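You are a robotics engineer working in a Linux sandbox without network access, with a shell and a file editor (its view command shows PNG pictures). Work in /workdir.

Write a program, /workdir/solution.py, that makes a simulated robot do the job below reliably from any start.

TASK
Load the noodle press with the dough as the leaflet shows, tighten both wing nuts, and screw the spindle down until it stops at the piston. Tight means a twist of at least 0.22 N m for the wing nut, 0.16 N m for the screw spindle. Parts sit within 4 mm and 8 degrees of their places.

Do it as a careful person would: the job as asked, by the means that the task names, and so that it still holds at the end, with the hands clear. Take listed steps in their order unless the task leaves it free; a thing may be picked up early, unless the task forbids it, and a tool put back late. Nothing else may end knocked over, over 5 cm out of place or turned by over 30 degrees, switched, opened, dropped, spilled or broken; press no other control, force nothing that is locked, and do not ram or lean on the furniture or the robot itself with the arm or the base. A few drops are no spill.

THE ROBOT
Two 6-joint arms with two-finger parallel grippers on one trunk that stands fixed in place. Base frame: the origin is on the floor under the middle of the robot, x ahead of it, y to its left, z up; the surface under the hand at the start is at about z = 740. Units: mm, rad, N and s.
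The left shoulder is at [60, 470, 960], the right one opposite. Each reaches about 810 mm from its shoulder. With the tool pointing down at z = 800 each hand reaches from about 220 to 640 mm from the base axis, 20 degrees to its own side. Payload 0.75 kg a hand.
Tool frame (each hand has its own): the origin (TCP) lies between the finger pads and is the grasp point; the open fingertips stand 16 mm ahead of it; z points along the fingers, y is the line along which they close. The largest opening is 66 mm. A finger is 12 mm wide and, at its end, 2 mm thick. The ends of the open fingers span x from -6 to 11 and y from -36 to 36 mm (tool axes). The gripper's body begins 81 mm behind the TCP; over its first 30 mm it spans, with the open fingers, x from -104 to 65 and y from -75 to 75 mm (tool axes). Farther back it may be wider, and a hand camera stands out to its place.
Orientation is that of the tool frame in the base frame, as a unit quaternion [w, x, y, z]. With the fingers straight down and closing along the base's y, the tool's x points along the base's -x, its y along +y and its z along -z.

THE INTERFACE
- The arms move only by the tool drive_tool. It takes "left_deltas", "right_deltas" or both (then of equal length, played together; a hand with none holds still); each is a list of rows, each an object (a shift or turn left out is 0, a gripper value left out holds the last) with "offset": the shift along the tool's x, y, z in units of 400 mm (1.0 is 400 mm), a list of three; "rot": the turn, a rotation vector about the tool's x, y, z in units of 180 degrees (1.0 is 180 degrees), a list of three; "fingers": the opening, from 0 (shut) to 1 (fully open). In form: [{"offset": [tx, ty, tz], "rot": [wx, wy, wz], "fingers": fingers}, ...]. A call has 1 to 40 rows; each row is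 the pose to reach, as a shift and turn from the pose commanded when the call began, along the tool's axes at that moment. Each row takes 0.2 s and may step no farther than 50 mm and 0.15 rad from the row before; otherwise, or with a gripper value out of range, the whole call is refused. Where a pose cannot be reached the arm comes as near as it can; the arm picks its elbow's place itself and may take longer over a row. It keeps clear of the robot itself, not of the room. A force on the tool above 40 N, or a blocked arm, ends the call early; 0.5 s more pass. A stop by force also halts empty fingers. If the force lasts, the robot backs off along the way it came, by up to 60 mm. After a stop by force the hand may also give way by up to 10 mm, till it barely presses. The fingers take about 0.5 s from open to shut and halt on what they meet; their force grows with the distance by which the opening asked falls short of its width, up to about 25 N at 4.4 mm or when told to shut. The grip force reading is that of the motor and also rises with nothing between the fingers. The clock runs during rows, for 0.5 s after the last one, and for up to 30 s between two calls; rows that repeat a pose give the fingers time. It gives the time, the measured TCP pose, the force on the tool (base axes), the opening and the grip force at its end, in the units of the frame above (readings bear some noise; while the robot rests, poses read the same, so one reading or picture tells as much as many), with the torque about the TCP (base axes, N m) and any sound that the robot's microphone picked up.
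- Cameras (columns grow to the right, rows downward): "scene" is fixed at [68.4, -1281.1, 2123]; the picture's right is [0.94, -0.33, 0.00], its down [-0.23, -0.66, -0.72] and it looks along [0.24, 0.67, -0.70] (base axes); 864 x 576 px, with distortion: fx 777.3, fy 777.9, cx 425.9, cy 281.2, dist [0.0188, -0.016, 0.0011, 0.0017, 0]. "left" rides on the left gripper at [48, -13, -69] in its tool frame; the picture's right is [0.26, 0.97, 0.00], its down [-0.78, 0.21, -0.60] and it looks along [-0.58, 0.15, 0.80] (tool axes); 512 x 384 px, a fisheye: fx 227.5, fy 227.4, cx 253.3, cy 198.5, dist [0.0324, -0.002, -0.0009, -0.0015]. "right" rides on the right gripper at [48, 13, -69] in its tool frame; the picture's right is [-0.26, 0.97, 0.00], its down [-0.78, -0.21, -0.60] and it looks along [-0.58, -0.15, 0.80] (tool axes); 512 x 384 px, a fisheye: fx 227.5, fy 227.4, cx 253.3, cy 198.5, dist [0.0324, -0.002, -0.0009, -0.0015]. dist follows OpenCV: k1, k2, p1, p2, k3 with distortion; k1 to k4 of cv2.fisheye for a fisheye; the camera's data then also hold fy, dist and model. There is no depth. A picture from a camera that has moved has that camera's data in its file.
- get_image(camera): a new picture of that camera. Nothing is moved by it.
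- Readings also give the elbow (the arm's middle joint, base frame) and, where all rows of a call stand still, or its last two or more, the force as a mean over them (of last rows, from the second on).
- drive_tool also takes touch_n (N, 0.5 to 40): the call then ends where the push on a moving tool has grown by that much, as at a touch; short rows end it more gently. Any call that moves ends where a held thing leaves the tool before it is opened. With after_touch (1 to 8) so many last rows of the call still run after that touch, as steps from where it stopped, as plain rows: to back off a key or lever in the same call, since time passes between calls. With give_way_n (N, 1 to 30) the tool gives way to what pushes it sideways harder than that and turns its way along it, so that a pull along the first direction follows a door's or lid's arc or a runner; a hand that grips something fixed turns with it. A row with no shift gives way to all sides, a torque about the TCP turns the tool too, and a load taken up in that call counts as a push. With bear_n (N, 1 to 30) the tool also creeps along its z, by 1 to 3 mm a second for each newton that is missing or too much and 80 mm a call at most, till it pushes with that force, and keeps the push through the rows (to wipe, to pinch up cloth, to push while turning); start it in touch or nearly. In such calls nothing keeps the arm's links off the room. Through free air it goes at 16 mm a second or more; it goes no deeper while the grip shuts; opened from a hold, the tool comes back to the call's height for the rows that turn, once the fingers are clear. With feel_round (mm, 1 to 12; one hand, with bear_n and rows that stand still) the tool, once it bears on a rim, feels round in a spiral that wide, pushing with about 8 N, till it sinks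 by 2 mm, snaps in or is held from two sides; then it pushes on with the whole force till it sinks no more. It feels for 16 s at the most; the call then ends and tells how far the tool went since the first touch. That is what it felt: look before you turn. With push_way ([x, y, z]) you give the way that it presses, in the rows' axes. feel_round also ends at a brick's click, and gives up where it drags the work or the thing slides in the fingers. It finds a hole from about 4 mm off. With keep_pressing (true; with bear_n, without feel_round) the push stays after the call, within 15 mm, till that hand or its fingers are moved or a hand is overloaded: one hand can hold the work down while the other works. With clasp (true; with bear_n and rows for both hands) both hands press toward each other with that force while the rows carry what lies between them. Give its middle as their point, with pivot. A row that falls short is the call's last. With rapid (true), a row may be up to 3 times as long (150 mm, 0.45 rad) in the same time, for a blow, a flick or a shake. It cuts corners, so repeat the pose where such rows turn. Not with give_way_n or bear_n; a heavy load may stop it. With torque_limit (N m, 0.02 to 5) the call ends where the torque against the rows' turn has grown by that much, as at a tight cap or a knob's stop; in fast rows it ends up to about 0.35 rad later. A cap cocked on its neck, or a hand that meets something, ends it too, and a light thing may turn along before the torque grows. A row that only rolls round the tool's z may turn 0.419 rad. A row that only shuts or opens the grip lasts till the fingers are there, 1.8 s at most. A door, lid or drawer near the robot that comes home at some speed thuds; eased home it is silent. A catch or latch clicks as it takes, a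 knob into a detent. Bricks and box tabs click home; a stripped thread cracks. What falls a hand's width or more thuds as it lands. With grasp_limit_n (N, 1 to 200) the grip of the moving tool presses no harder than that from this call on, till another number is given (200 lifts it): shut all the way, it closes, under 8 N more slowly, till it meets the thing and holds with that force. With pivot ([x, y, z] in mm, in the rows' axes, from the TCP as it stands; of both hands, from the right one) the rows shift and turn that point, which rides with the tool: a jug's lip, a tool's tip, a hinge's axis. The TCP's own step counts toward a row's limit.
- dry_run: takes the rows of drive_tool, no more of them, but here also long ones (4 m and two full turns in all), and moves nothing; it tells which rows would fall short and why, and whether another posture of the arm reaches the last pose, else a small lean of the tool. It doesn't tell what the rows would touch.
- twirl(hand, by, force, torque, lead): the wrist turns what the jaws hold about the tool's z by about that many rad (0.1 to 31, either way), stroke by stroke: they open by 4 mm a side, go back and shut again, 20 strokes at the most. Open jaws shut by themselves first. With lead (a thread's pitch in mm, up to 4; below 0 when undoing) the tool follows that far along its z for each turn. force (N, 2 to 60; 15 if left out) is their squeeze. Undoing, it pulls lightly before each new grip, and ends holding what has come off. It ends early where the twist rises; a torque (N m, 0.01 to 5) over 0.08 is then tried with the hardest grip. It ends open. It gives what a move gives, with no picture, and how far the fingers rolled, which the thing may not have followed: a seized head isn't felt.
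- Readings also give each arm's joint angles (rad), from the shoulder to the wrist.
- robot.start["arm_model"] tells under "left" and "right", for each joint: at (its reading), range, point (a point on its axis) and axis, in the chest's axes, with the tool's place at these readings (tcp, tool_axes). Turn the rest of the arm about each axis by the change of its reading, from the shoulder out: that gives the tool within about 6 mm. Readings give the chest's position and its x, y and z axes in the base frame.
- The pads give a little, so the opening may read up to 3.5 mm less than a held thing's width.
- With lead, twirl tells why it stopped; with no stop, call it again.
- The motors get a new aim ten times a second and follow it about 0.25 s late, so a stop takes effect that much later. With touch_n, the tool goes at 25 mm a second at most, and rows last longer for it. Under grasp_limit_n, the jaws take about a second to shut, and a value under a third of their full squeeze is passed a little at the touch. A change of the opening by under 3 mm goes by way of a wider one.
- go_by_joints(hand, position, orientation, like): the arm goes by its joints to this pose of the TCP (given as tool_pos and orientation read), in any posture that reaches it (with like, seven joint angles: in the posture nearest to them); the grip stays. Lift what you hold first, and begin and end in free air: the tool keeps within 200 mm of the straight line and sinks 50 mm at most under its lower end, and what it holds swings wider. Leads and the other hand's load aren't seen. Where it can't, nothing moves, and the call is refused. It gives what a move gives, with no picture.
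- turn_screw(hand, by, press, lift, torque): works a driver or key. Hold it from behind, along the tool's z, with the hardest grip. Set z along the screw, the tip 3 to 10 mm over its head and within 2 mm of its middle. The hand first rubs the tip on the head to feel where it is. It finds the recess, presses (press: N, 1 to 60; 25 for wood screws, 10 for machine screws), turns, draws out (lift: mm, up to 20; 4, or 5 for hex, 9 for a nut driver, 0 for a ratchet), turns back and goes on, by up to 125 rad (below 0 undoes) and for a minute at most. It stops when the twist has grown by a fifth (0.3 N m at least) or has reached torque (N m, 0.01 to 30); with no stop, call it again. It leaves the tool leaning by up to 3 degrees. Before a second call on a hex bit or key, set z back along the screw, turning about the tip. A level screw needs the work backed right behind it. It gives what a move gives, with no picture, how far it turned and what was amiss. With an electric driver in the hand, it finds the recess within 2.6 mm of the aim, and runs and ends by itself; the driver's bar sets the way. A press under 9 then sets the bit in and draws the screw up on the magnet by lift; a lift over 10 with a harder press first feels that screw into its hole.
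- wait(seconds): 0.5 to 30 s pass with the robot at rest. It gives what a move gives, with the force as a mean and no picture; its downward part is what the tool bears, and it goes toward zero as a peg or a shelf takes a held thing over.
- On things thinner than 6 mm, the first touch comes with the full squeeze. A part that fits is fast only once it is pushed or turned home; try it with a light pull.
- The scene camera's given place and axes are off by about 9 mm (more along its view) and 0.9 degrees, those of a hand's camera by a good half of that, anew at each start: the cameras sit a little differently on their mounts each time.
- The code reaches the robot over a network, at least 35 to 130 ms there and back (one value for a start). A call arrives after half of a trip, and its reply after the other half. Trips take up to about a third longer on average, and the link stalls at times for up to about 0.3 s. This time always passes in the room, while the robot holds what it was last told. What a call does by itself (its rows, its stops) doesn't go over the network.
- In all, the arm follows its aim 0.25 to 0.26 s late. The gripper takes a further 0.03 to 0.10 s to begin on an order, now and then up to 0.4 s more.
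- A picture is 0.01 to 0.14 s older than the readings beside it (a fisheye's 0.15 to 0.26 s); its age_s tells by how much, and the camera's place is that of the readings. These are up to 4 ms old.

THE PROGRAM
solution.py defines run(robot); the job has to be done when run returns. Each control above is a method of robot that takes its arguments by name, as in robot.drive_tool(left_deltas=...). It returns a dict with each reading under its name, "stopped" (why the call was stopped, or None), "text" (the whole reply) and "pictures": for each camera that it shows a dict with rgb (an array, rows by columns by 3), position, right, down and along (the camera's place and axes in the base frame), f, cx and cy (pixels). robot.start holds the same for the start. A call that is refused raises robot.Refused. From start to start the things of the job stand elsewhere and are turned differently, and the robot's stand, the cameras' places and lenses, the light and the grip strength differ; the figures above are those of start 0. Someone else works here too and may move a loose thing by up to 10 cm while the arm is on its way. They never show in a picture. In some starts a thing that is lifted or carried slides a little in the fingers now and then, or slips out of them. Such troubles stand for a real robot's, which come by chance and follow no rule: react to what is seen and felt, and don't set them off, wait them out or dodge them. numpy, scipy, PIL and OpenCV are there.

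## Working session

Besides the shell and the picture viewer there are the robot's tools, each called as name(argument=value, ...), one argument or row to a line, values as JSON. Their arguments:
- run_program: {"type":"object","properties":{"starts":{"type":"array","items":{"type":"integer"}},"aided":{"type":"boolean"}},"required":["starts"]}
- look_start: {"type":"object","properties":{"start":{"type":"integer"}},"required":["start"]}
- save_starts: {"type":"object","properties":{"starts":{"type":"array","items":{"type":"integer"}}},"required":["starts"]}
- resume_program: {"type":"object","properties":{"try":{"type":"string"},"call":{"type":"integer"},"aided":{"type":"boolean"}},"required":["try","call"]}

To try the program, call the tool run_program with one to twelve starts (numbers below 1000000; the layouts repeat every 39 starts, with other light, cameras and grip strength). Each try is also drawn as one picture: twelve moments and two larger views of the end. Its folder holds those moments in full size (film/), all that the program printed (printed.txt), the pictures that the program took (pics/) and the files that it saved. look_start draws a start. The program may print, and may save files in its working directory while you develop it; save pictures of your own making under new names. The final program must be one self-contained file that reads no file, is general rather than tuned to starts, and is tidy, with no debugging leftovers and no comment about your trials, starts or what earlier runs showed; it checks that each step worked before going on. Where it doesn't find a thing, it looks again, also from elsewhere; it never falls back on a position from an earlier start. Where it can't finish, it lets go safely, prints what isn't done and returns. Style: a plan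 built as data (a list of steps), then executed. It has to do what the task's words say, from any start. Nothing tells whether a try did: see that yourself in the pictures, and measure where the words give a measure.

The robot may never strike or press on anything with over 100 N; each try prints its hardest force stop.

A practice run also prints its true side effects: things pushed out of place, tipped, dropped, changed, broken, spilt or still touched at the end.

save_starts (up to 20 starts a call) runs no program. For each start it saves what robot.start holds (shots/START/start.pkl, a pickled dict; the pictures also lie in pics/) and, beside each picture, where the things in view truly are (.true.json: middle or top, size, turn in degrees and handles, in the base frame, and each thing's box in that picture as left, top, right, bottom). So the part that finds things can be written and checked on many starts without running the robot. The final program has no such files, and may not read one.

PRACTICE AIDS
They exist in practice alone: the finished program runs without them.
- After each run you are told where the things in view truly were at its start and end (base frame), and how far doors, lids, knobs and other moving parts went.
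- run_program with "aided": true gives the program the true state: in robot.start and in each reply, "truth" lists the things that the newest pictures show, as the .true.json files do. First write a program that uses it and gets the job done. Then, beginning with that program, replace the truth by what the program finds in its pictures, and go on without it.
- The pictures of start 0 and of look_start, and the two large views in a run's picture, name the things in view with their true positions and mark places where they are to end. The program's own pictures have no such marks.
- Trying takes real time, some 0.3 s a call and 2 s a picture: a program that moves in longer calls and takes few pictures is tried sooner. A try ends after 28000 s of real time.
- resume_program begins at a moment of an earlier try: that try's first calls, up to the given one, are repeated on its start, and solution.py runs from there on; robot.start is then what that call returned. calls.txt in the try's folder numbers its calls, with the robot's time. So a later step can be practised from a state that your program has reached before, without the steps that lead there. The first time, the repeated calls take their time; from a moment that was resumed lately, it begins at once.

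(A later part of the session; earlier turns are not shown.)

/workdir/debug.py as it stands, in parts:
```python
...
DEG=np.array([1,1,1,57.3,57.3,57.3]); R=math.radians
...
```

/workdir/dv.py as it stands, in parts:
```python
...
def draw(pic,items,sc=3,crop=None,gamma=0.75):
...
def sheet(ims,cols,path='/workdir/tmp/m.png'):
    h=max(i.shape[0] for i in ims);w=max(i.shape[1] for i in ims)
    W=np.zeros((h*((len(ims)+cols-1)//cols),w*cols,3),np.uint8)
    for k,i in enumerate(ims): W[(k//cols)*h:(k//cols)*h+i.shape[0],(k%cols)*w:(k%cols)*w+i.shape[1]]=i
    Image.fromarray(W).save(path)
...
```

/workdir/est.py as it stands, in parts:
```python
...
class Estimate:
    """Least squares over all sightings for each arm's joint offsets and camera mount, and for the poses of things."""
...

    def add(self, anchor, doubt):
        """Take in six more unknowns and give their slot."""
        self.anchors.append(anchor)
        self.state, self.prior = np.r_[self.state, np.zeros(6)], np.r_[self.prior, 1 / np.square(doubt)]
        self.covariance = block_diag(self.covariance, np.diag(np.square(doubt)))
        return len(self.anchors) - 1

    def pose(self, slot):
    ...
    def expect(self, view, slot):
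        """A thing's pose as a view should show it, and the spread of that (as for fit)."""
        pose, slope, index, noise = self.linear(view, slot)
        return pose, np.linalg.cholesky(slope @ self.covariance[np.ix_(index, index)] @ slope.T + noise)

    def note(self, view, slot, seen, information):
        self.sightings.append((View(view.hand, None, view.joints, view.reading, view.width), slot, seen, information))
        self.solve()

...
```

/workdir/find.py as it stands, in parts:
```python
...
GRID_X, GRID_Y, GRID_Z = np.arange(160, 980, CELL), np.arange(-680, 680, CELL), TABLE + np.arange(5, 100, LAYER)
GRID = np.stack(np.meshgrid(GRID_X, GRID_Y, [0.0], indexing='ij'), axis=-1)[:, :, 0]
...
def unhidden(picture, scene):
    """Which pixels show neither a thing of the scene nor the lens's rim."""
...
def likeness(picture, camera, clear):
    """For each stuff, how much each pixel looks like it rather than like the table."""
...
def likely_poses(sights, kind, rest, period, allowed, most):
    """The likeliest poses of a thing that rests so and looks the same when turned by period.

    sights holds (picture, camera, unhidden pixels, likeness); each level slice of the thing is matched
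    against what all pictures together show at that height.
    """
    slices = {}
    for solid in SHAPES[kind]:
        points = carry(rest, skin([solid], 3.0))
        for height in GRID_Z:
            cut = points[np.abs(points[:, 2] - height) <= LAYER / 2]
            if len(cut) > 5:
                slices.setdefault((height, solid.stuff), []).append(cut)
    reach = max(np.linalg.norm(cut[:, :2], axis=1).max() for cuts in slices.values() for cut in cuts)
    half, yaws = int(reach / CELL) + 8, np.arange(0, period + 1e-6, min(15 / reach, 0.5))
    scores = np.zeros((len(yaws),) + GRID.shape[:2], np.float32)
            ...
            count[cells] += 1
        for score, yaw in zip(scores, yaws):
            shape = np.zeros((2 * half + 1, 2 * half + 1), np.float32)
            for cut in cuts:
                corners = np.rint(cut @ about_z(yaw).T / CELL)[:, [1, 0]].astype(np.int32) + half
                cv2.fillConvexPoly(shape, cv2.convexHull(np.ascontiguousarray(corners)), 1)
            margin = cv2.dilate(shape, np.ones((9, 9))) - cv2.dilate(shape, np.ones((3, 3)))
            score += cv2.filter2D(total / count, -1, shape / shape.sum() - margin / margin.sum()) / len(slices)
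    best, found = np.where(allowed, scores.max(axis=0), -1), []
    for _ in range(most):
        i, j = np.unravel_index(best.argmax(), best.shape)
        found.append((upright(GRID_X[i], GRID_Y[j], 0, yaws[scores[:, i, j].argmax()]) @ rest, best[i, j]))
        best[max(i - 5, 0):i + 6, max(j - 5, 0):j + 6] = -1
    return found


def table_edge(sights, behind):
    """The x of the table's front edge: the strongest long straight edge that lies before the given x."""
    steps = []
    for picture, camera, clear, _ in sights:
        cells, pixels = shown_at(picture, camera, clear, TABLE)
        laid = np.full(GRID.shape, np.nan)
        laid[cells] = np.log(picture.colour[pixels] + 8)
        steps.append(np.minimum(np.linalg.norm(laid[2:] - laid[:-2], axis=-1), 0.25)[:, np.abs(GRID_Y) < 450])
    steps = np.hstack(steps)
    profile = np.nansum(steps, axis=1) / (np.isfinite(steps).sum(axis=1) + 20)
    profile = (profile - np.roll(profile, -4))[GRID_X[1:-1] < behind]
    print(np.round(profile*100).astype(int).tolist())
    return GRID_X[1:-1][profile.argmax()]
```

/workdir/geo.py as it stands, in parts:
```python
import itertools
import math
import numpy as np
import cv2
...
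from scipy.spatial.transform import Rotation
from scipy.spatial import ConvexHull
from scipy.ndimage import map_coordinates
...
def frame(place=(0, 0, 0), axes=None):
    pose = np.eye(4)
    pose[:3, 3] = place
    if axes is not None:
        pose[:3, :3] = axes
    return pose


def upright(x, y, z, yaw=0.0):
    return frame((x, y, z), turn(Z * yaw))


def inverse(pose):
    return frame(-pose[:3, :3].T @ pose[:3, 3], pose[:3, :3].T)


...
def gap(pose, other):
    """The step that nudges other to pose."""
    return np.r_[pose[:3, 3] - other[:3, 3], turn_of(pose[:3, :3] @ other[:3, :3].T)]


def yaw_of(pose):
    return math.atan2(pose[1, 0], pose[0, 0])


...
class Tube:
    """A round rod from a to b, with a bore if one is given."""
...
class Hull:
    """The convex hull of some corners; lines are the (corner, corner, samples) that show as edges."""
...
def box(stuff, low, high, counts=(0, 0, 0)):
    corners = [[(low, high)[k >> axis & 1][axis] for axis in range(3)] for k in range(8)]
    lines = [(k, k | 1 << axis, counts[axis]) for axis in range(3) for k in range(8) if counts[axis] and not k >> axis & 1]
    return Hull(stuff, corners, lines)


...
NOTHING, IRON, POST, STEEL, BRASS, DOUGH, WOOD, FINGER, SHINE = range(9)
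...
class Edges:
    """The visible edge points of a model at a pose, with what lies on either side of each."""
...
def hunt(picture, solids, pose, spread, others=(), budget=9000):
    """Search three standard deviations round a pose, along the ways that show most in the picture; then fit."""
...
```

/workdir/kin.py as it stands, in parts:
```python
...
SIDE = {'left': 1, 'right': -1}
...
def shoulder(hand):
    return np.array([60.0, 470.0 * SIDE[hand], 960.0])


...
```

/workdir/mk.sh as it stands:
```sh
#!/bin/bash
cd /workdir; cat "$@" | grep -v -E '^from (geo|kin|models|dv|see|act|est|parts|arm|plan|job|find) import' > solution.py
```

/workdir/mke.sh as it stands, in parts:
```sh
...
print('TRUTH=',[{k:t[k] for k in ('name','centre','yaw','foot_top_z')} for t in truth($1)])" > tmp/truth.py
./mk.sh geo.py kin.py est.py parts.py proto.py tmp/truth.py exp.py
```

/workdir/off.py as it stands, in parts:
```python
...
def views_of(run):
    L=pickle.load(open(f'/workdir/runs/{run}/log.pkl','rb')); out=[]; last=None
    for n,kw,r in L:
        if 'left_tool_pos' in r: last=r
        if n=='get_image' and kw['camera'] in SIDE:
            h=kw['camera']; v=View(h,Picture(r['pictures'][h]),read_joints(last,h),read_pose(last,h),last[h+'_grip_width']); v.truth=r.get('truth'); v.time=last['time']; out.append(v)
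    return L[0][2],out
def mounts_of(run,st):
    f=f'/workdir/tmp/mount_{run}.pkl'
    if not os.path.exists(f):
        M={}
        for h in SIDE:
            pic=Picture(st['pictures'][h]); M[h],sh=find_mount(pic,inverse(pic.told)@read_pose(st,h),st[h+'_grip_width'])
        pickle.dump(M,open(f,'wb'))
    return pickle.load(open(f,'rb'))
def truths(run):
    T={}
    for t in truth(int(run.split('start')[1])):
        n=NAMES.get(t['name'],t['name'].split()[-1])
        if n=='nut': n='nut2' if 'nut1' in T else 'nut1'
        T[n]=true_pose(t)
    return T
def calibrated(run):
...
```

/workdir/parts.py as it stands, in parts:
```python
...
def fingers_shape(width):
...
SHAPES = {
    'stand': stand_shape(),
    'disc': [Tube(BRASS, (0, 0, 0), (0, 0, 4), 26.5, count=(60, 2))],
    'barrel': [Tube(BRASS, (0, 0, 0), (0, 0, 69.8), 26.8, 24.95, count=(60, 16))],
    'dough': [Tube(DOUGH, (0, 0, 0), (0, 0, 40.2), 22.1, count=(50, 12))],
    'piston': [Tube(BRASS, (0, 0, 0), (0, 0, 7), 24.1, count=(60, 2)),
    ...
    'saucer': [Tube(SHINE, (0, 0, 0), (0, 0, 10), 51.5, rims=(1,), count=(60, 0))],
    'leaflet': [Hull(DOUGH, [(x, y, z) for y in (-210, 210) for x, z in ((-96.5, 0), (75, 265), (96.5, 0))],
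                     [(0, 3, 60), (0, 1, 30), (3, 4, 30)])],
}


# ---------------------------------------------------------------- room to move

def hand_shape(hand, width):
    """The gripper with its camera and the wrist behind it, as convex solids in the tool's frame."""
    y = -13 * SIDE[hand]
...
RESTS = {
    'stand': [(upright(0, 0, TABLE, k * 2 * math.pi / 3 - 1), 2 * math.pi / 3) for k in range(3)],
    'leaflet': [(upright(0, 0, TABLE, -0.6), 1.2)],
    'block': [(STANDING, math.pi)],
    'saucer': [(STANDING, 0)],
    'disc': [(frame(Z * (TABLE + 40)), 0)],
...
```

View /workdir/start0/pics/000_scene.png

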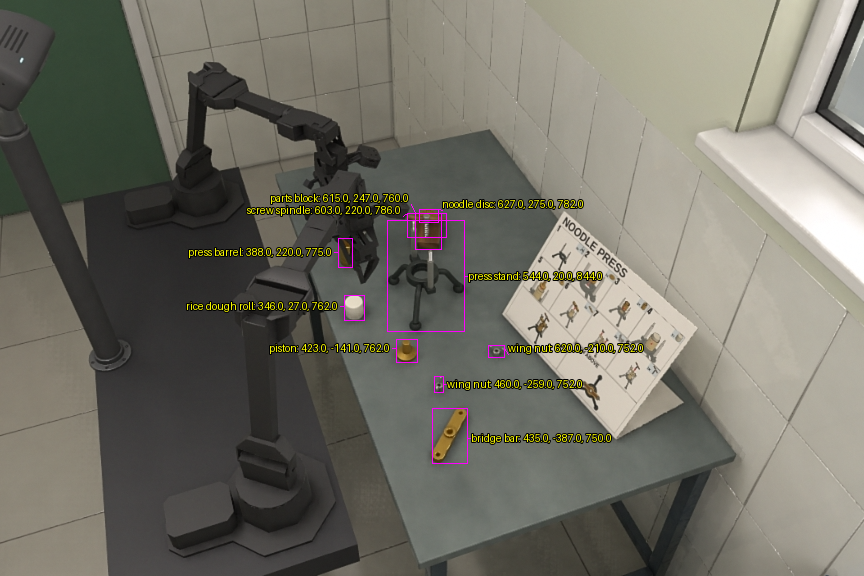

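```bash
cd /workdir && cat tmp/lay.py; python3 tmp/lay.py | head -50; cat shots/0/pics/*scene.true.json | head -c 3000
```

```text
import json,glob,numpy as np
import pickle
for s in range(39):
    th={}
    for c in ['scene','left','right']:
        t=json.load(open(f'shots/{s}/pics/000_{c}.true.json'))['things']
        for x in t: th[(x['name'],tuple(x['centre']))]=x
    st=pickle.load(open(f'shots/{s}/start.pkl','rb'))
    print(s,' | '.join(f"{k[0].split()[-1]} {int(k[1][0])},{int(k[1][1])},{int(k[1][2])} y{int(v['yaw'])}" for k,v in sorted(th.items())), st['pictures']['scene']['position'])
0 bar 435,-387,750 y45 | disc 627,275,782 y66 | block 615,247,760 y-114 | piston 423,-141,762 y-70 | barrel 388,220,775 y83 | stand 544,20,844 y-90 | roll 346,27,762 y26 | spindle 603,220,786 y-24 | saucer 420,340,745 y90 | nut 460,-259,752 y53 | nut 620,-210,752 y143 [   68.4 -1281.1  2123. ]
1 bar 508,-220,750 y95 | disc 487,247,782 y130 | block 506,224,760 y-50 | piston 392,-276,762 y-158 | barrel 327,129,775 y129 | stand 494,20,844 y-90 | roll 341,29,762 y-78 | spindle 525,201,786 y40 | saucer 370,340,745 y90 | nut 389,-364,752 y-179 | nut 539,-337,752 y48 [  97.  -760.5 1515. ]
2 bar 503,-269,750 y-60 | disc 570,303,782 y62 | block 556,277,760 y-118 | piston 406,-92,762 y101 | barrel 413,220,775 y-110 | stand 544,20,844 y-90 | roll 399,147,762 y-94 | spindle 542,250,786 y-28 | saucer 420,340,745 y90 | nut 337,-368,752 y-71 | nut 418,-337,752 y36 [-276.3  390.  1420.8]
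3 bar 424,-135,750 y-98 | disc 539,385,782 y100 | piston 350,-127,762 y-49 | barrel 467,226,775 y136 | stand 544,70,844 y-90 | roll 570,233,762 y-19 | spindle 549,326,786 y10 | nut 336,-247,752 y-180 | nut 399,-320,752 y-151 [ 255.2 -760.5 1411.2]
4 bar 461,-400,750 y159 | leaflet 673,-211,873 y-85 | disc 559,244,782 y63 | block 545,217,760 y-117 | piston 316,-261,762 y74 | barrel 441,329,775 y-95 | stand 444,-30,844 y-90 | roll 290,-57,762 y172 | spindle 531,190,786 y-27 | saucer 320,290,745 y90 | nut 362,-321,752 y179 | nut 515,-182,752 y-90 [   74.3 -1115.1  1607.6]
5 bar 595,-193,750 y163 | disc 493,342,782 y113 | block 504,315,760 y-67 | piston 311,-89,762 y-38 | barrel 341,63,775 y-8 | stand 494,20,844 y-90 | roll 545,449,762 y86 | spindle 516,287,786 y23 | saucer 370,340,745 y90 | nut 351,-340,752 y-25 | nut 435,-256,752 y56 [ 256.2 -582.3 1696.9]
6 bar 303,-178,750 y91 | leaflet 661,-362,873 y-85 | disc 576,330,782 y102 | block 583,301,760 y-78 | piston 411,-186,762 y-58 | barrel 316,149,775 y85 | stand 494,20,844 y-90 | roll 414,474,762 y160 | spindle 589,271,786 y12 | saucer 370,340,745 y90 | nut 328,-446,752 y155 | nut 465,-265,752 y-166 [-675.3  841.5 2129.5]
7 bar 566,-223,750 y87 | disc 669,189,782 y80 | piston 299,-62,762 y-105 | barrel 319,46,775 y-153 | stand 494,20,844 y-90 | roll 341,171,762 y-100 | spindle 659,130,786 y-10 | saucer 370,340,745 y90 | nut 435,-252,752 y123 | nut 492,-168,752 y7 [ 261.8 -879.2 1445.4]
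8 bar 370,-188,750 y-177 | leaflet 699,-178,873 y-86 | disc 523,286,782 y63 | block 510,260,760 y-117 | piston 277,12,762 y-149 | barrel 438,491,775 y98 | stand 444,70,844 y-90 | roll 304,146,762 y-131 | spindle 496,233,786 y-27 | saucer 320,390,745 y90 | nut 475,-69,752 y38 | nut 527,-277,752 y167 [ -311.6 -1142.8  1973.1]
9 bar 350,-358,750 y-18 | leaflet 660,-308,873 y-91 | disc 621,295,782 y73 | piston 335,-66,762 y175 | barrel 676,128,775 y99 | stand 494,20,844 y-90 | roll 300,405,762 y-106 | spindle 603,238,786 y-17 | saucer 370,340,745 y90 | nut 416,-193,752 y-3 | nut 520,-266,752 y129 [  13.4 -733.3 2002.8]
10 bar 495,-201,750 y-2 | disc 698,292,782 y114 | piston 375,-99,762 y-122 | barrel 337,254,775 y60 | stand 544,70,844 y-90 | roll 434,240,762 y8 | spindle 722,237,786 y24 | saucer 420,390,745 y90 | nut 383,-204,752 y158 | nut 564,-269,752 y-142 [ 282.4 -558.6 1636.9]
11 bar 502,-243,750 y-33 | disc 532,307,782 y77 | block 525,278,760 y-103 | piston 382,-236,762 y52 | barrel 325,92,775 y-157 | stand 494,20,844 y-90 | roll 645,89,762 y5 | spindle 518,248,786 y-13 | saucer 370,340,745 y90 | nut 309,-189,752 y142 | nut 513,-333,752 y100 [ 229.4 -652.2 1513. ]
12 bar 621,-164,750 y112 | disc 578,323,782 y53 | block 560,299,760 y-127 | piston 351,7,762 y-110 | barrel 412,279,775 y-74 | stand 544,70,844 y-90 | roll 363,129,762 y-165 | spindle 542,275,786 y-37 | saucer 420,390,745 y90 | nut 360,-224,752 y-166 | nut 509,-169,752 y-65 [ 166.5  677.1 1525.9]
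13 bar 539,-227,750 y-43 | disc 630,325,782 y61 | block 616,299,760 y-119 | piston 392,-40,762 y145 | barrel 344,69,775 y-165 | stand 544,70,844 y-90 | roll 404,258,762 y-145 | spindle 601,273,786 y-29 | saucer 420,390,745 y90 | nut 323,-237,752 y-159 | nut 405,-138,752 y-121 [ 370.9  980.5 1792.7]
14 bar 296,-57,750 y-78 | disc 542,307,782 y65 | piston 349,-181,762 y144 | barrel 631,148,775 y-167 | stand 494,20,844 y-90 | roll 298,231,762 y-134 | spindle 517,253,786 y-25 | nut 350,-288,752 y157 | nut 402,-384,752 y160 [ 169.7 1127.7 1985.1]
15 bar 531,-308,750 y-3 | disc 651,116,782 y99 | block 655,86,760 y-81 | piston 316,-275,762 y4 | barrel 313,89,775 y-159 | stand 494,-30,844 y-90 | roll 454,427,762 y-39 | spindle 660,57,786 y9 | saucer 370,290,745 y90 | nut 301,-474,752 y-105 | nut 443,-356,752 y12 [ 190.3  558.4 1742.9]
16 bar 522,-355,750 y117 | disc 550,204,782 y117 | block 563,177,760 y-63 | piston 327,-211,762 y66 | barrel 343,-52,775 y82 | stand 494,-80,844 y-90 | roll 333,103,762 y120 | spindle 576,150,786 y27 | saucer 370,240,745 y90 | nut 298,-321,752 y-8 | nut 430,-317,752 y55 [ 323.6 -854.9 1465.5]
17 bar 523,-366,750 y68 | disc 450,264,782 y89 | block 449,234,760 y-91 | piston 283,28,762 y-160 | barrel 580,138,775 y95 | stand 444,20,844 y-90 | roll 379,437,762 y9 | spindle 448,204,786 y-1 | saucer 320,340,745 y90 | nut 343,-148,752 y-87 | nut 358,-208,752 y18 [-453.5 -716.2 1683.1]
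18 bar 635,-307,750 y128 | disc 634,195,782 y83 | piston 507,-248,762 y-11 | barrel 355,-1,775 y-155 | stand 544,-30,844 y-90 | roll 538,328,762 y-180 | spindle 627,135,786 y-7 | saucer 420,290,745 y90 | nut 406,-159,752 y102 | nut 444,-304,752 y47 [-133.  -841.2 2257.8]
19 bar 583,-331,750 y144 | disc 546,228,782 y125 | block 563,204,760 y-55 | piston 357,-143,762 y-87 | barrel 376,-15,775 y12 | stand 544,-30,844 y-90 | roll 359,104,762 y162 | spindle 581,179,786 y35 | saucer 420,290,745 y90 | nut 396,-343,752 y63 | nut 486,-239,752 y-160 [ 233.7 -798.  1576.6]
20 bar 468,-213,750 y109 | disc 474,293,782 y74 | block 466,264,760 y-106 | piston 306,-60,762 y5 | barrel 287,199,775 y27 | stand 444,20,844 y-90 | roll 433,444,762 y47 | spindle 458,235,786 y-16 | saucer 320,340,745 y90 | nut 363,-224,752 y159 | nut 376,-321,752 y-135 [-691.7  983.4 1937.6]
21 bar 478,-220,750 y121 | disc 548,270,782 y92 | block 548,240,760 y-88 | piston 305,-191,762 y-10 | barrel 289,69,775 y38 | stand 444,-30,844 y-90 | roll 350,422,762 y-100 | spindle 549,210,786 y2 | saucer 320,290,745 y90 | nut 308,-272,752 y23 | nut 418,-345,752 y45 [ 242.9 -677.9 1562.9]
22 bar 529,-346,750 y-171 | disc 567,311,782 y83 | piston 303,-202,762 y95 | barrel 350,116,775 y73 | stand 494,20,844 y-90 | roll 347,-51,762 y-177 | spindle 559,251,786 y-7 | saucer 370,340,745 y90 | nut 343,-294,752 y72 | nut 481,-191,752 y139 [  36.4   70.1 2198.6]
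23 bar 564,-207,750 y-75 | disc 513,396,782 y85 | block 511,366,760 y-95 | piston 308,-32,762 y-14 | barrel 448,241,775 y-52 | stand 494,70,844 y-90 | roll 312,205,762 y-45 | spindle 508,336,786 y-5 | saucer 370,390,745 y90 | nut 274,-192,752 y67 | nut 533,-89,752 y164 [-633.3 -902.6 1960.4]
24 bar 353,-267,750 y124 | leaflet 734,-160,873 y-86 | disc 539,322,782 y115 | block 551,294,760 y-65 | piston 298,-62,762 y62 | barrel 318,76,775 y102 | stand 494,70,844 y-90 | roll 504,460,762 y-137 | spindle 564,267,786 y25 | saucer 370,390,745 y90 | nut 443,-254,752 y70 | nut 532,-323,752 y129 [  15.    99.6 2197. ]
25 bar 566,-222,750 y94 | disc 543,225,782 y86 | block 541,195,760 y-94 | piston 483,-188,762 y0 | barrel 691,114,775 y-109 | stand 544,-30,844 y-90 | roll 654,335,762 y71 | spindle 539,165,786 y-4 | saucer 420,290,745 y90 | nut 333,-355,752 y-95 | nut 445,-290,752 y39 [ 322.5 -614.2 1711.7]
26 bar 567,-193,750 y99 | disc 526,434,782 y68 | block 515,406,760 y-112 | piston 287,-162,762 y-142 | barrel 338,124,775 y-49 | stand 494,120,844 y-90 | roll 651,265,762 y178 | spindle 504,378,786 y-22 | saucer 370,440,745 y90 | nut 461,-72,752 y71 | nut 500,-311,752 y-108 [  55.5 -540.1 1952.3]
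27 bar 552,-508,750 y152 | leaflet 794,-307,873 y-97 | disc 605,245,782 y60 | block 590,219,760 y-120 | piston 385,-173,762 y121 | barrel 426,99,775 y-38 | stand 544,-80,844 y-90 | roll 381,-83,762 y-74 | spindle 575,193,786 y-30 | saucer 420,240,745 y90 | nut 371,-293,752 y33 | nut 452,-322,752 y42 [ 198.2 -653.2 1707.2]
28 bar 525,-264,750 y-9 | disc 498,335,782 y96 | block 501,305,760 y-84 | piston 284,-67,762 y7 | barrel 304,30,775 y40 | stand 494,20,844 y-90 | roll 627,162,762 y159 | spindle 505,275,786 y6 | saucer 370,340,745 y90 | nut 276,-181,752 y-16 | nut 393,-423,752 y172 [-108.6  483.4 1984.2]
29 bar 657,-239,750 y-90 | disc 605,294,782 y75 | block 597,265,760 y-105 | piston 497,-212,762 y-148 | barrel 362,58,775 y-92 | stand 594,20,844 y-90 | roll 450,17,762 y35 | spindle 589,236,786 y-15 | saucer 470,340,745 y90 | nut 478,-347,752 y-65 | nut 527,-137,752 y-24 [ 329.1 -744.1 1459.8]
30 bar 530,-282,750 y121 | disc 487,322,782 y107 | block 496,293,760 y-73 | piston 511,-113,762 y56 | barrel 391,271,775 y-12 | stand 494,70,844 y-90 | roll 299,497,762 y-12 | spindle 505,264,786 y17 | saucer 370,390,745 y90 | nut 369,-144,752 y-42 | nut 385,-314,752 y32 [ 144.4 -806.6 1478.6]
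31 bar 485,-288,750 y-66 | disc 637,231,782 y94 | block 640,201,760 y-86 | piston 305,-117,762 y90 | barrel 542,176,775 y-4 | stand 494,20,844 y-90 | roll 486,429,762 y-175 | spindle 642,171,786 y4 | saucer 370,340,745 y90 | nut 308,-344,752 y105 | nut 369,-189,752 y25 [-402.4  983.3 2149.6]
32 bar 507,-153,750 y124 | disc 644,332,782 y60 | block 629,306,760 y-120 | piston 398,-13,762 y92 | barrel 322,331,775 y-21 | stand 544,120,844 y-90 | roll 457,269,762 y-10 | spindle 615,280,786 y-30 | saucer 420,440,745 y90 | nut 337,-227,752 y100 | nut 350,-146,752 y-142 [-281.1  407.8 1460.4]
33 bar 600,-175,750 y-49 | disc 632,303,782 y117 | block 646,276,760 y-63 | piston 363,-62,762 y122 | barrel 472,229,775 y8 | stand 544,20,844 y-90 | roll 399,104,762 y-114 | spindle 660,249,786 y27 | saucer 420,340,745 y90 | nut 332,-219,752 y23 | nut 416,-305,752 y-116 [ 156.5 -782.7 1515.4]
34 bar 624,-190,750 y-121 | disc 610,344,782 y96 | piston 427,-148,762 y-167 | barrel 432,7,775 y81 | stand 594,70,844 y-90 | roll 414,121,762 y3 | spindle 617,284,786 y6 | nut 485,-355,752 y140 | nut 497,-193,752 y-14 [ 345.1  505.6 1638.6]
35 bar 446,-324,750 y-3 | disc 648,314,782 y119 | piston 459,-99,762 y-13 | barrel 415,-7,775 y-67 | stand 594,20,844 y-90 | roll 397,212,762 y-165 | spindle 677,261,786 y29 | nut 490,-216,752 y-82 | nut 564,-348,752 y109 [ 251.8  713.2 1403.9]
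36 bar 462,-277,750 y22 | leaflet 685,-344,873 y-92 | disc 523,251,782 y91 | block 524,221,760 y-89 | piston 296,-188,762 y164 | barrel 347,-52,775 y-53 | stand 494,20,844 y-90 | roll 484,385,762 y-49 | spindle 525,191,786 y1 | saucer 370,340,745 y90 | nut 348,-329,752 y-110 | nut 434,-127,752 y59 [-414.4 -808.  1723.4]
37 bar 581,-198,750 y61 | disc 576,388,782 y68 | block 565,360,760 y-112 | piston 339,-118,762 y-88 | barrel 347,239,775 y145 | stand 494,70,844 y-90 | roll 359,47,762 y-112 | spindle 553,332,786 y-22 | saucer 370,390,745 y90 | nut 328,-43,752 y-6 | nut 363,-272,752 y-128 [-100.2  941.4 2308.7]
38 bar 500,-208,750 y-152 | disc 648,213,782 y85 | piston 377,-212,762 y-156 | barrel 324,71,775 y119 | stand 544,-30,844 y-90 | roll 510,371,762 y-33 | spindle 642,154,786 y-5 | saucer 420,290,745 y90 | nut 342,-360,752 y157 | nut 596,-357,752 y-76 [ 293.8 -595.3 1746.1]
{"time_s": 0.0, "things": [{"name": "noodle disc", "centre": [627.0, 275.0, 782.0], "size": [53.0, 53.0, 4.0], "yaw": 66.0, "tilt": 0, "foot_top_z": [780.0, 784.0], "box": [419, 209, 438, 222]}, {"name": "press barrel", "centre": [388.0, 220.0, 775.0], "size": [54.0, 54.0, 70.0], "yaw": 83.0, "tilt": 0, "foot_top_z": [740.0, 810.0], "box": [338, 238, 352, 267]}, {"name": "rice dough roll", "centre": [346.0, 27.0, 762.0], "size": [44.0, 44.0, 45.0], "yaw": 26.0, "tilt": 0, "foot_top_z": [740.0, 785.0], "box": [344, 295, 364, 320]}, {"name": "piston", "centre": [423.0, -141.0, 762.0], "size": [48.0, 48.0, 45.0], "yaw": -70.0, "tilt": 0, "foot_top_z": [740.0, 785.0], "box": [396, 339, 417, 362]}, {"name": "bridge bar", "centre": [435.0, -387.0, 750.0], "size": [142.0, 26.0, 20.0], "yaw": 45.0, "tilt": 0, "foot_top_z": [740.0, 760.0], "box": [432, 408, 467, 463]}, {"name": "wing nut", "centre": [460.0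, -259.0, 752.0], "size": [38.0, 18.0, 24.0], "yaw": 53.0, "tilt": 0, "foot_top_z": [740.0, 764.0], "box": [434, 376, 443, 392]}, {"name": "wing nut", "centre": [620.0, -210.0, 752.0], "size": [38.0, 18.0, 24.0], "yaw": 143.0, "tilt": 0, "foot_top_z": [740.0, 764.0], "box": [488, 345, 504, 357]}, {"name": "screw spindle", "centre": [603.0, 220.0, 786.0], "size": [100.0, 19.0, 91.0], "yaw": -24.0, "tilt": 0, "foot_top_z": [740.0, 831.0], "box": [407, 213, 446, 237]}, {"name": "press stand", "centre": [544.0, 20.0, 844.0], "size": [198.0, 175.0, 208.0], "yaw": -90.0, "tilt": 0, "foot_top_z": [740.0, 948.0], "box": [387, 220, 464, 331]}, {"name": "steel saucer", "centre": [420.0, 340.0, 745.0], "size": [104.0, 101.0, 10.0], "yaw": 90.0, "tilt": 0, "foot_top_z": [740.0, 750.0]}, {"name": "parts block", "centre": [615.0, 247.0, 760.0], "size": [120.0, 70.0, 40.0], "yaw": -114.0, "tilt": 0, "foot_top_z": [740.0, 780.0], "box": [415, 213, 441, 249]}]}
```

```bash
cd /workdir && sed -i 's/plan|job|find)/plan|job|find|world)/' mk.sh && cat mk.sh && python3 - <<'EOF'
import re
s=open('geo.py').read()
s=s.replace("import itertools\nimport math\n","import functools\nimport itertools\nimport math\nfrom collections import namedtuple\n\n").replace("from scipy.spatial import ConvexHull","from scipy.spatial import ConvexHull, cKDTree")
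open('geo.py','w').write(s)

s=open('parts.py').read()
s=s.replace("Tube(DOUGH, (0, 0, 0), (0, 0, 40.2), 22.1","Tube(DOUGH, (0, 0, 0), (0, 0, 41), 22.1")
s=s.replace("""    'leaflet': [Hull(DOUGH, [(x, y, z) for y in (-210, 210) for x, z in ((-96.5, 0), (75, 265), (96.5, 0))],
                     [(0, 3, 60), (0, 1, 30), (3, 4, 30)])],
""","""    'leaflet': [Hull(DOUGH, [(x, y, z) for y in (-210, 210) for x, z in ((-96.5, 0), (75, 265), (-94, 0))],
                     [(0, 3, 60), (0, 1, 30), (3, 4, 30)])],
""")
open('parts.py','w').write(s)

s=open('find.py').read()
s=s.replace("""    best, found = np.where(allowed, scores.max(axis=0), -1), []
""","""    best, found, apart = np.where(allowed, scores.max(axis=0), -1), [], max(5, half // 5)
""").replace("best[max(i - 5, 0):i + 6, max(j - 5, 0):j + 6] = -1","best[max(i - apart, 0):i + apart + 1, max(j - apart, 0):j + apart + 1] = -1")
s=s.replace("""    print(np.round(profile*100).astype(int).tolist())
    return GRID_X[1:-1][profile.argmax()]""","""    return GRID_X[1:-1][np.flatnonzero(profile >= 0.75 * profile.max())[-1]]""").replace("the strongest long straight edge that lies before the given x","the last strong, long, straight edge that lies before the given x")
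open('find.py','w').write(s)

s=open('est.py').read()
s=s.replace('''    def add(self, anchor, doubt):
        """Take in six more unknowns and give their slot."""
        self.anchors.append(anchor)
        self.state, self.prior = np.r_[self.state, np.zeros(6)], np.r_[self.prior, 1 / np.square(doubt)]
        self.covariance = block_diag(self.covariance, np.diag(np.square(doubt)))
        return len(self.anchors) - 1
''','''    def add(self, anchor, doubt, spare=None):
        """Take in six more unknowns and give their slot, which is the spare one if no sighting rests on that."""
        if spare is None or any(slot == spare for _, slot, _, _ in self.sightings):
            spare = len(self.anchors)
            self.anchors.append(None)
            self.state, self.prior = np.pad(self.state, (0, 6)), np.pad(self.prior, (0, 6))
            self.covariance = np.pad(self.covariance, (0, 6))
        own = slice(6 * spare, 6 * spare + 6)
        self.anchors[spare], self.prior[own], self.covariance[own, own] = anchor, 1 / np.square(doubt), np.diag(np.square(doubt))
        return spare
''')
open('est.py','w').write(s)
EOF
cat > world.py <<'EOF'
from geo import *
from kin import *
from est import *
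from parts import *
from find import *


# ---------------------------------------------------------------- what is known to be where

SURE = 0.4
AT_REST = np.array([1, 1, 0.3, 0.002, 0.002, 1])


class World:
    """The things found so far: those on the table, those that ride on the stand, and the one in a hand."""

    def __init__(self, estimate):
        self.estimate, self.slots, self.riders, self.edge = estimate, {}, {}, GRID_X[0]
        self.hand = self.held = self.hold = None

    def at(self, name):
        return self.at('stand') @ self.riders[name] if name in self.riders else self.estimate.pose(self.slots[name])

    def things(self):
        return {name: self.at(name) for name in (*self.slots, *self.riders)}

    def forget(self, name):
        self.slots.pop(name, None)
        self.riders.pop(name, None)

    def expect_at(self, name, pose, shift, spin):
        """Take a thing to rest within about shift and spin of this pose, whatever was seen of it before."""
        self.slots[name] = self.estimate.add(pose, AT_REST * [shift, shift, 1, 1, 1, spin], self.slots.get(name))

    def scene(self, view, *skip):
        """The fingers and the known things, in a view's camera frame."""
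        back, mount = inverse(self.estimate.camera(view)), inverse(self.estimate.mount(view.hand))
        scene = [(SHAPES[kind_of(name)], back @ pose) for name, pose in self.things().items() if name not in skip]
        if self.hand == view.hand and self.held not in skip:
            scene.append((SHAPES[kind_of(self.held)], mount @ self.hold))
        return scene + [(fingers_shape(view.width), mount)]

    def sight(self, view, name, least=SURE):
        """Look for a thing on the table near where it is expected, take in what is seen, and give how well it fits."""
        pose, spread = self.estimate.expect(view, self.slots[name])
        seen, share, information = hunt(view.picture, SHAPES[kind_of(name)], pose, spread, self.scene(view, name))
        if share > least:
            self.estimate.note(view, self.slots[name], seen, information)
        return share

    def seen_on(self, view, name, carrier, pose, doubt):
        """A thing's pose on its carrier, whose own pose is in the camera's frame, and how well its outline fits."""
        spread = block_diag(carrier[:3, :3], carrier[:3, :3]) * doubt
        seen, share, _ = hunt(view.picture, SHAPES[kind_of(name)], carrier @ pose, spread, self.scene(view, name))
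        return inverse(carrier) @ seen, share

    def sight_held(self, view, doubt):
        hold, share = self.seen_on(view, self.held, inverse(self.estimate.mount(view.hand)), self.hold, doubt)
        if share > SURE:
            self.hold = hold
        return share

    def sight_rider(self, view, name, doubt):
        stand = inverse(self.estimate.camera(view)) @ self.at('stand')
        pose, share = self.seen_on(view, name, stand, self.riders[name], doubt)
        if share > SURE:
            self.riders[name] = pose
        return share

    def best_views(self, views, name, pose):
        """The views in the order of how much of a thing's outline they would show at that pose, and how large."""
        def merit(view):
            seen = inverse(self.estimate.camera(view)) @ pose
            edges = Edges(view.picture, SHAPES[kind_of(name)], seen, self.scene(view, name))
            return len(edges.points) / np.linalg.norm(seen[:3, 3])
        return sorted(views, key=merit, reverse=True)

    def sights(self, views, *skip):
        sights = []
        for view in views:
            camera, clear = self.estimate.camera(view), unhidden(view.picture, self.scene(view, *skip))
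            sights.append((view.picture, camera, clear, likeness(view.picture, camera, clear)))
        return sights

    def free_cells(self, kind):
        """The cells of the grid where a thing of this kind may be: on the table, near enough, and not in another."""
        near = np.min([np.linalg.norm(GRID - shoulder(hand) * [1, 1, 0], axis=-1) for hand in SIDE], axis=0)
        free = (GRID[..., 0] > self.edge + 8) & (np.abs(GRID[..., 1]) < 620) & (near < (950 if kind == 'leaflet' else 790))
        for name, pose in self.things().items():
            if name in ('barrel', 'dough', 'piston'):
                free &= np.linalg.norm(GRID[..., :2] - pose[:2, 3], axis=-1) > 36
        return free

    def find(self, name, views, checks=None):
        """Search the table for a thing in some views and prove it in the checks; gives whether it was found."""
        kind, checks = kind_of(name), checks or views
        self.forget(name)
        sights, free = self.sights(views, *['block'] * (kind in ('disc', 'spindle'))), self.free_cells(kind)
        guesses = [(score, pose, 0.08 if period else 1e-3) for rest, period in RESTS[kind]
                   for pose, score in likely_poses(sights, kind, rest, period, free, 4)]
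        best = (SURE + 0.15, None, None)
        for score, pose, spin in sorted(guesses, key=lambda guess: -guess[0])[:5]:
            self.expect_at(name, pose, 3, spin)
            share = np.mean([self.sight(view, name, 1) for view in self.best_views(checks, name, pose)[:3]])
            best = max(best, (share + 0.5 * score, pose, spin), key=lambda entry: entry[0])
            if share > 0.7:
                break
        _, pose, spin = best
        if pose is None:
            self.forget(name)
            return False
        self.expect_at(name, pose, 3, spin)
        for view in self.best_views(checks, name, pose)[:3]:
            self.sight(view, name)
        return True
EOF
python3 - <<'EOF'
s=open('/workdir/parts.py').read()
s=s.replace('''

# ---------------------------------------------------------------- room to move
''','''

def kind_of(name):
    return name.split()[0]


# ---------------------------------------------------------------- room to move
''')
open('/workdir/parts.py','w').write(s)
EOF
cat > tmp/a.py <<'EOF'
import sys; sys.path.insert(0,'/workdir')
from off import *
from world import *
for run in sys.argv[1:]:
    st,V=views_of(run); TR=truths(run); W=World(Estimate(mounts_of(run,st))); t0=time.time()
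    first=[V[4]] if run[:3]=='030' else [V[4],V[1],V[0]]
    for v in first:
        if W.find('stand',[v],V): break
    else: print(run,'NO STAND'); continue
    sh=[W.sight(v,'stand') for v in W.best_views(V,'stand',W.at('stand'))[:8]]
    W.edge=table_edge(W.sights(V,'stand'),W.at('stand')[0,3]-70)
    o=f"{run} stand {gap(W.at('stand'),TR['stand'])[[0,1,5]]*DEG[[0,1,5]]} edge {W.edge-TR['stand'][0,3]:.0f}"
    for n in ('barrel','dough','disc','spindle','block','bar','piston','saucer','leaflet','nut 1','nut 2'):
        if not W.find(n,V): o+=f' {n}:MISSED'; continue
        T=W.at(n); k=min(TR,key=lambda q:np.linalg.norm(TR[q][:2,3]-T[:2,3])-30*(q[:3]==n[:3])); d=np.linalg.norm(TR[k][:2,3]-T[:2,3])
        o+=f' {n}:'+(f'{d:.0f}' if d<40 and k[:3]==n[:3] else f'({T[0,3]:.0f},{T[1,3]:.0f},{yaw_of(T)*57.3:.0f})')
    print(o,round(time.time()-t0))
EOF
(python3 tmp/a.py 030_start4 030_start7 030_start9 > tmp/o1 2>&1 &) ; python3 tmp/a.py 030_start14 030_start18 030_start27; sleep 5; cat tmp/o1
```

```text
#!/bin/bash
cd /workdir; cat "$@" | grep -v -E '^from (geo|kin|models|dv|see|act|est|parts|arm|plan|job|find|world) import' > solution.py
030_start14 stand [2.53 2.63 0.52] edge -234 barrel:4 dough:1 disc:4 spindle:3 block:(530,283,66) bar:3 piston:4 saucer:(368,339,-0) leaflet:MISSED nut 1:5 nut 2:6 26
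030_start18 stand [-3.22 -5.39  0.06] edge -240 barrel:7 dough:4 disc:4 spindle:5 block:(626,162,83) bar:8 piston:7 saucer:8 leaflet:(845,-228,-4) nut 1:8 nut 2:7 25
030_start27 stand [ 3.45  3.25 -0.18] edge -232 barrel:5 dough:5 disc:5 spindle:4 block:4 bar:4 piston:4 saucer:1 leaflet:6 nut 1:5 nut 2:5 23
030_start4 stand [-3.54  0.43 -0.  ] edge -204 barrel:3 dough:3 disc:3 spindle:1 block:2 bar:3 piston:3 saucer:3 leaflet:(261,132,-3) nut 1:2 nut 2:4 25
030_start7 stand [ 2.28 -1.33 -0.44] edge -234 barrel:4 dough:4 disc:7 spindle:8 block:(668,155,81) bar:3 piston:2 saucer:5 leaflet:MISSED nut 1:2 nut 2:2 24
030_start9 stand [-1.28 -0.75 -0.25] edge -238 barrel:4 dough:0 disc:3 spindle:4 block:(613,263,73) bar:1 piston:0 saucer:2 leaflet:MISSED nut 1:1 nut 2:2 21
```

```bash
cd /workdir && cat > tmp/b.py <<'EOF'
import sys; sys.path.insert(0,'/workdir')
from off import *
from world import *
ims=[]
for run in ('030_start4','030_start9'):
    E,V=calibrated(run); TR=truths(run); L=TR['leaflet']@upright(0,0,0,math.pi/2); print(L[:3,3],yaw_of(L)*57.3)
    for v in (V[6],V[8],V[11]):
        T=inverse(E.camera(v))@L; e=Edges(v.picture,SHAPES['leaflet'],T)
        ims.append(draw(v.picture,[(e.pixels,(255,0,0))],sc=1))
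sheet(ims,3)
EOF
python3 tmp/b.py
```

```text
[ 673. -211.  740.] 5.0003683069637335
[ 660. -308.  740.] -1.0000736613927608
```

View /workdir/tmp/m.png

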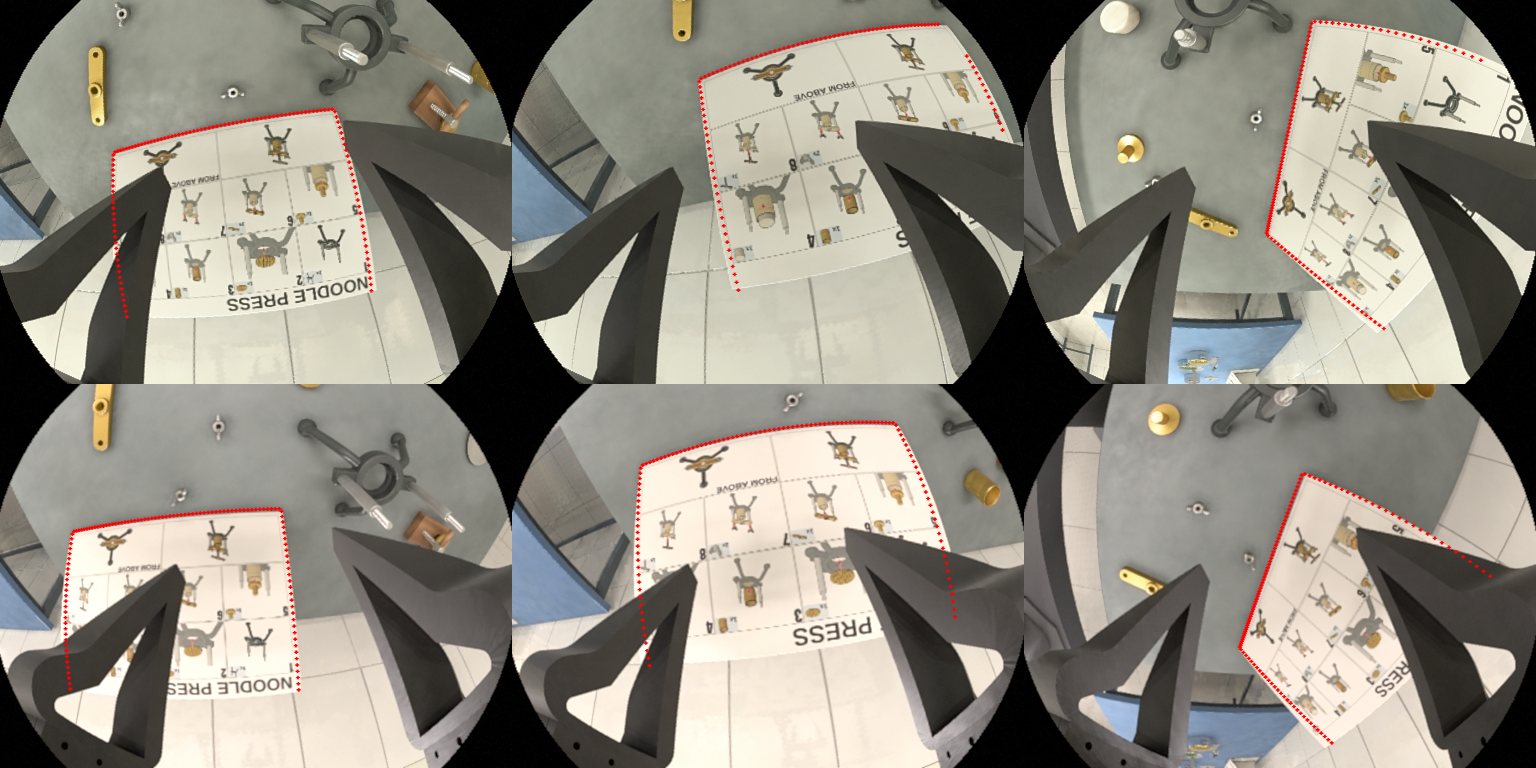

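```bash
cd /workdir && python3 - <<'EOF'
s=open('parts.py').read()
s=s.replace('''

def kind_of(name):''','''MARKS = {**SHAPES, 'leaflet': [box(DOUGH, (-96.5, k * 186, 0), (-75, k * 210, 4)) for k in (-1, 1)]}


def kind_of(name):''')
open('parts.py','w').write(s)
s=open('find.py').read()
s=s.replace("for solid in SHAPES[kind]:","for solid in MARKS[kind]:")
open('find.py','w').write(s)
s=open('world.py').read()
s=s.replace("self.expect_at(name, pose, 3, spin)","self.expect_at(name, pose, shift, spin)")
s=s.replace("best = (SURE + 0.15, None, None)","best, shift = (SURE + 0.15, None, None), 6 if kind == 'leaflet' else 3")
open('world.py','w').write(s)
EOF
cat > tmp/b.py <<'EOF'
import sys; sys.path.insert(0,'/workdir')
from off import *
from world import *
for run in sys.argv[1:]:
    E,V=calibrated(run); W=World(E); W.slots['stand']=4; W.edge=W.at('stand')[0,3]-240; t=time.time()
    G=likely_poses(W.sights(V),'leaflet',*RESTS['leaflet'][0],W.free_cells('leaflet'),4)
    ok=W.find('leaflet',V); TR=truths(run)
    print(run,[(int(p[0,3]),int(p[1,3]),round(float(s),2)) for p,s in G],ok and (W.at('leaflet')[:2,3],round(yaw_of(W.at('leaflet'))*57.3)),'true',TR['leaflet'][:2,3] if 'leaflet' in TR else '',round(time.time()-t,1))
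EOF
(python3 tmp/b.py 030_start4 030_start7 030_start9 029_start1 029_start6 029_start8 > tmp/o1 2>&1 &) ; python3 tmp/b.py 030_start14 030_start18 030_start27 029_start25 029_start29 029_start35; sleep 8; cat tmp/o1
```

```text
030_start14 [(704, -380, 0.4), (292, 16, 0.35), (852, -288, 0.33), (752, -604, 0.33)] (array([ 699.48, -383.77]), -15) true  1.4
030_start18 [(852, -228, 0.45), (568, 548, 0.38), (684, 488, 0.33), (928, -244, 0.32)] (array([ 849.01, -225.6 ]), -5) true  1.4
030_start27 [(800, -308, 0.42), (860, -320, 0.33), (876, -380, 0.27), (632, 376, 0.27)] (array([ 798.41, -304.42]), -7) true [ 794. -307.] 1.4
029_start25 [(768, 152, 0.46), (812, -252, 0.41), (716, 540, 0.35), (904, -308, 0.34)] (array([ 813.45, -258.39]), 3) true  1.3
029_start29 [(896, -288, 0.34), (912, -364, 0.33), (668, 204, 0.33), (576, 140, 0.3)] False true  1.6
029_start35 [(868, -172, 0.41), (684, 468, 0.32), (504, 136, 0.29), (924, -164, 0.29)] (array([ 866.76, -171.43]), -9) true  1.2
030_start4 [(388, 124, 0.41), (308, -276, 0.41), (680, -216, 0.36), (312, 152, 0.34)] (array([ 675.55, -216.95]), 5) true [ 673. -211.] 2.0
030_start7 [(864, -312, 0.38), (892, -616, 0.36), (356, -48, 0.34), (960, -252, 0.34)] (array([ 940.87, -246.24]), 8) true  1.9
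030_start9 [(664, -312, 0.42), (752, -540, 0.34), (972, -320, 0.31), (312, 192, 0.31)] (array([ 663.33, -304.52]), -1) true [ 660. -308.] 1.6
029_start1 [(724, -292, 0.35), (448, -160, 0.32), (836, -360, 0.32), (832, -300, 0.3)] (array([ 718.67, -280.77]), 6) true  1.3
029_start6 [(716, -416, 0.36), (864, -592, 0.35), (724, -512, 0.33), (676, -588, 0.32)] (array([ 682.76, -581.01]), 5) true [ 661. -362.] 1.6
029_start8 [(704, -180, 0.35), (312, -72, 0.32), (200, 20, 0.29), (780, -196, 0.28)] (array([ 696.31, -175.46]), 4) true [ 699. -178.] 1.3
```

```bash
cd /workdir && python3 - <<'EOF'
s=open('parts.py').read()
s=s.replace('''MARKS = {**SHAPES, 'leaflet': [box(DOUGH, (-96.5, k * 186, 0), (-75, k * 210, 4)) for k in (-1, 1)]}''','''MARKS = {**SHAPES, 'leaflet': [box(SHINE, (-96.5, -210, 0), (-60, 210, 4)),
                               *(box(DOUGH, (-96.5, k * 180, 0), (-70, k * 210, 4)) for k in (-1, 1))]}''')
open('parts.py','w').write(s)
s=open('world.py').read()
s=s.replace("6 if kind == 'leaflet' else 3","10 if kind == 'leaflet' else 3")
open('world.py','w').write(s)
EOF
(python3 tmp/b.py 030_start4 030_start7 030_start9 029_start1 029_start6 029_start8 > tmp/o1 2>&1 &) ; python3 tmp/b.py 030_start14 030_start18 030_start27 029_start25 029_start29 029_start35; sleep 8; cat tmp/o1
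```

```text
030_start14 [(700, -380, 0.33), (288, -580, 0.23), (720, -292, 0.23), (668, -452, 0.22)] (array([ 699.23, -383.95]), -15) true  2.4
030_start18 [(848, -228, 0.32), (852, -136, 0.23), (572, 544, 0.23), (924, -248, 0.22)] (array([ 846.92, -225.93]), -5) true  2.4
030_start27 [(796, -308, 0.35), (808, -224, 0.23), (784, -384, 0.22), (492, 72, 0.22)] (array([ 798.32, -304.24]), -7) true [ 794. -307.] 2.3
029_start25 [(808, -252, 0.35), (804, -168, 0.23), (348, -608, 0.23), (348, -552, 0.21)] (array([ 813.42, -258.84]), 3) true  1.9
029_start29 [(808, -312, 0.23), (340, -608, 0.2), (892, -288, 0.19), (908, -364, 0.19)] (array([ 814.63, -304.64]), 0) true  1.9
029_start35 [(868, -172, 0.32), (388, -616, 0.23), (848, -244, 0.2), (556, 340, 0.18)] (array([ 866.75, -171.38]), -9) true  1.9
030_start4 [(676, -216, 0.31), (244, -64, 0.26), (304, -268, 0.26), (236, -232, 0.24)] (array([ 675.39, -216.99]), 5) true [ 673. -211.] 2.6
030_start7 [(784, -284, 0.28), (884, -288, 0.22), (952, -252, 0.22), (288, -588, 0.22)] (array([ 784.02, -286.77]), 8) true  2.3
030_start9 [(664, -312, 0.34), (648, -416, 0.22), (660, -232, 0.22), (760, -444, 0.22)] (array([ 662.03, -307.95]), -2) true [ 660. -308.] 2.8
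029_start1 [(720, -288, 0.32), (708, -200, 0.24), (720, -372, 0.21), (704, -140, 0.2)] (array([ 718.59, -280.26]), 6) true  2.0
029_start6 [(664, -368, 0.3), (724, -308, 0.23), (656, -284, 0.23), (464, 292, 0.22)] (array([ 663.12, -361.03]), 5) true [ 661. -362.] 2.1
029_start8 [(700, -180, 0.32), (240, -8, 0.24), (688, -92, 0.21), (236, -96, 0.2)] (array([ 695.75, -175.51]), 4) true [ 699. -178.] 2.2
```

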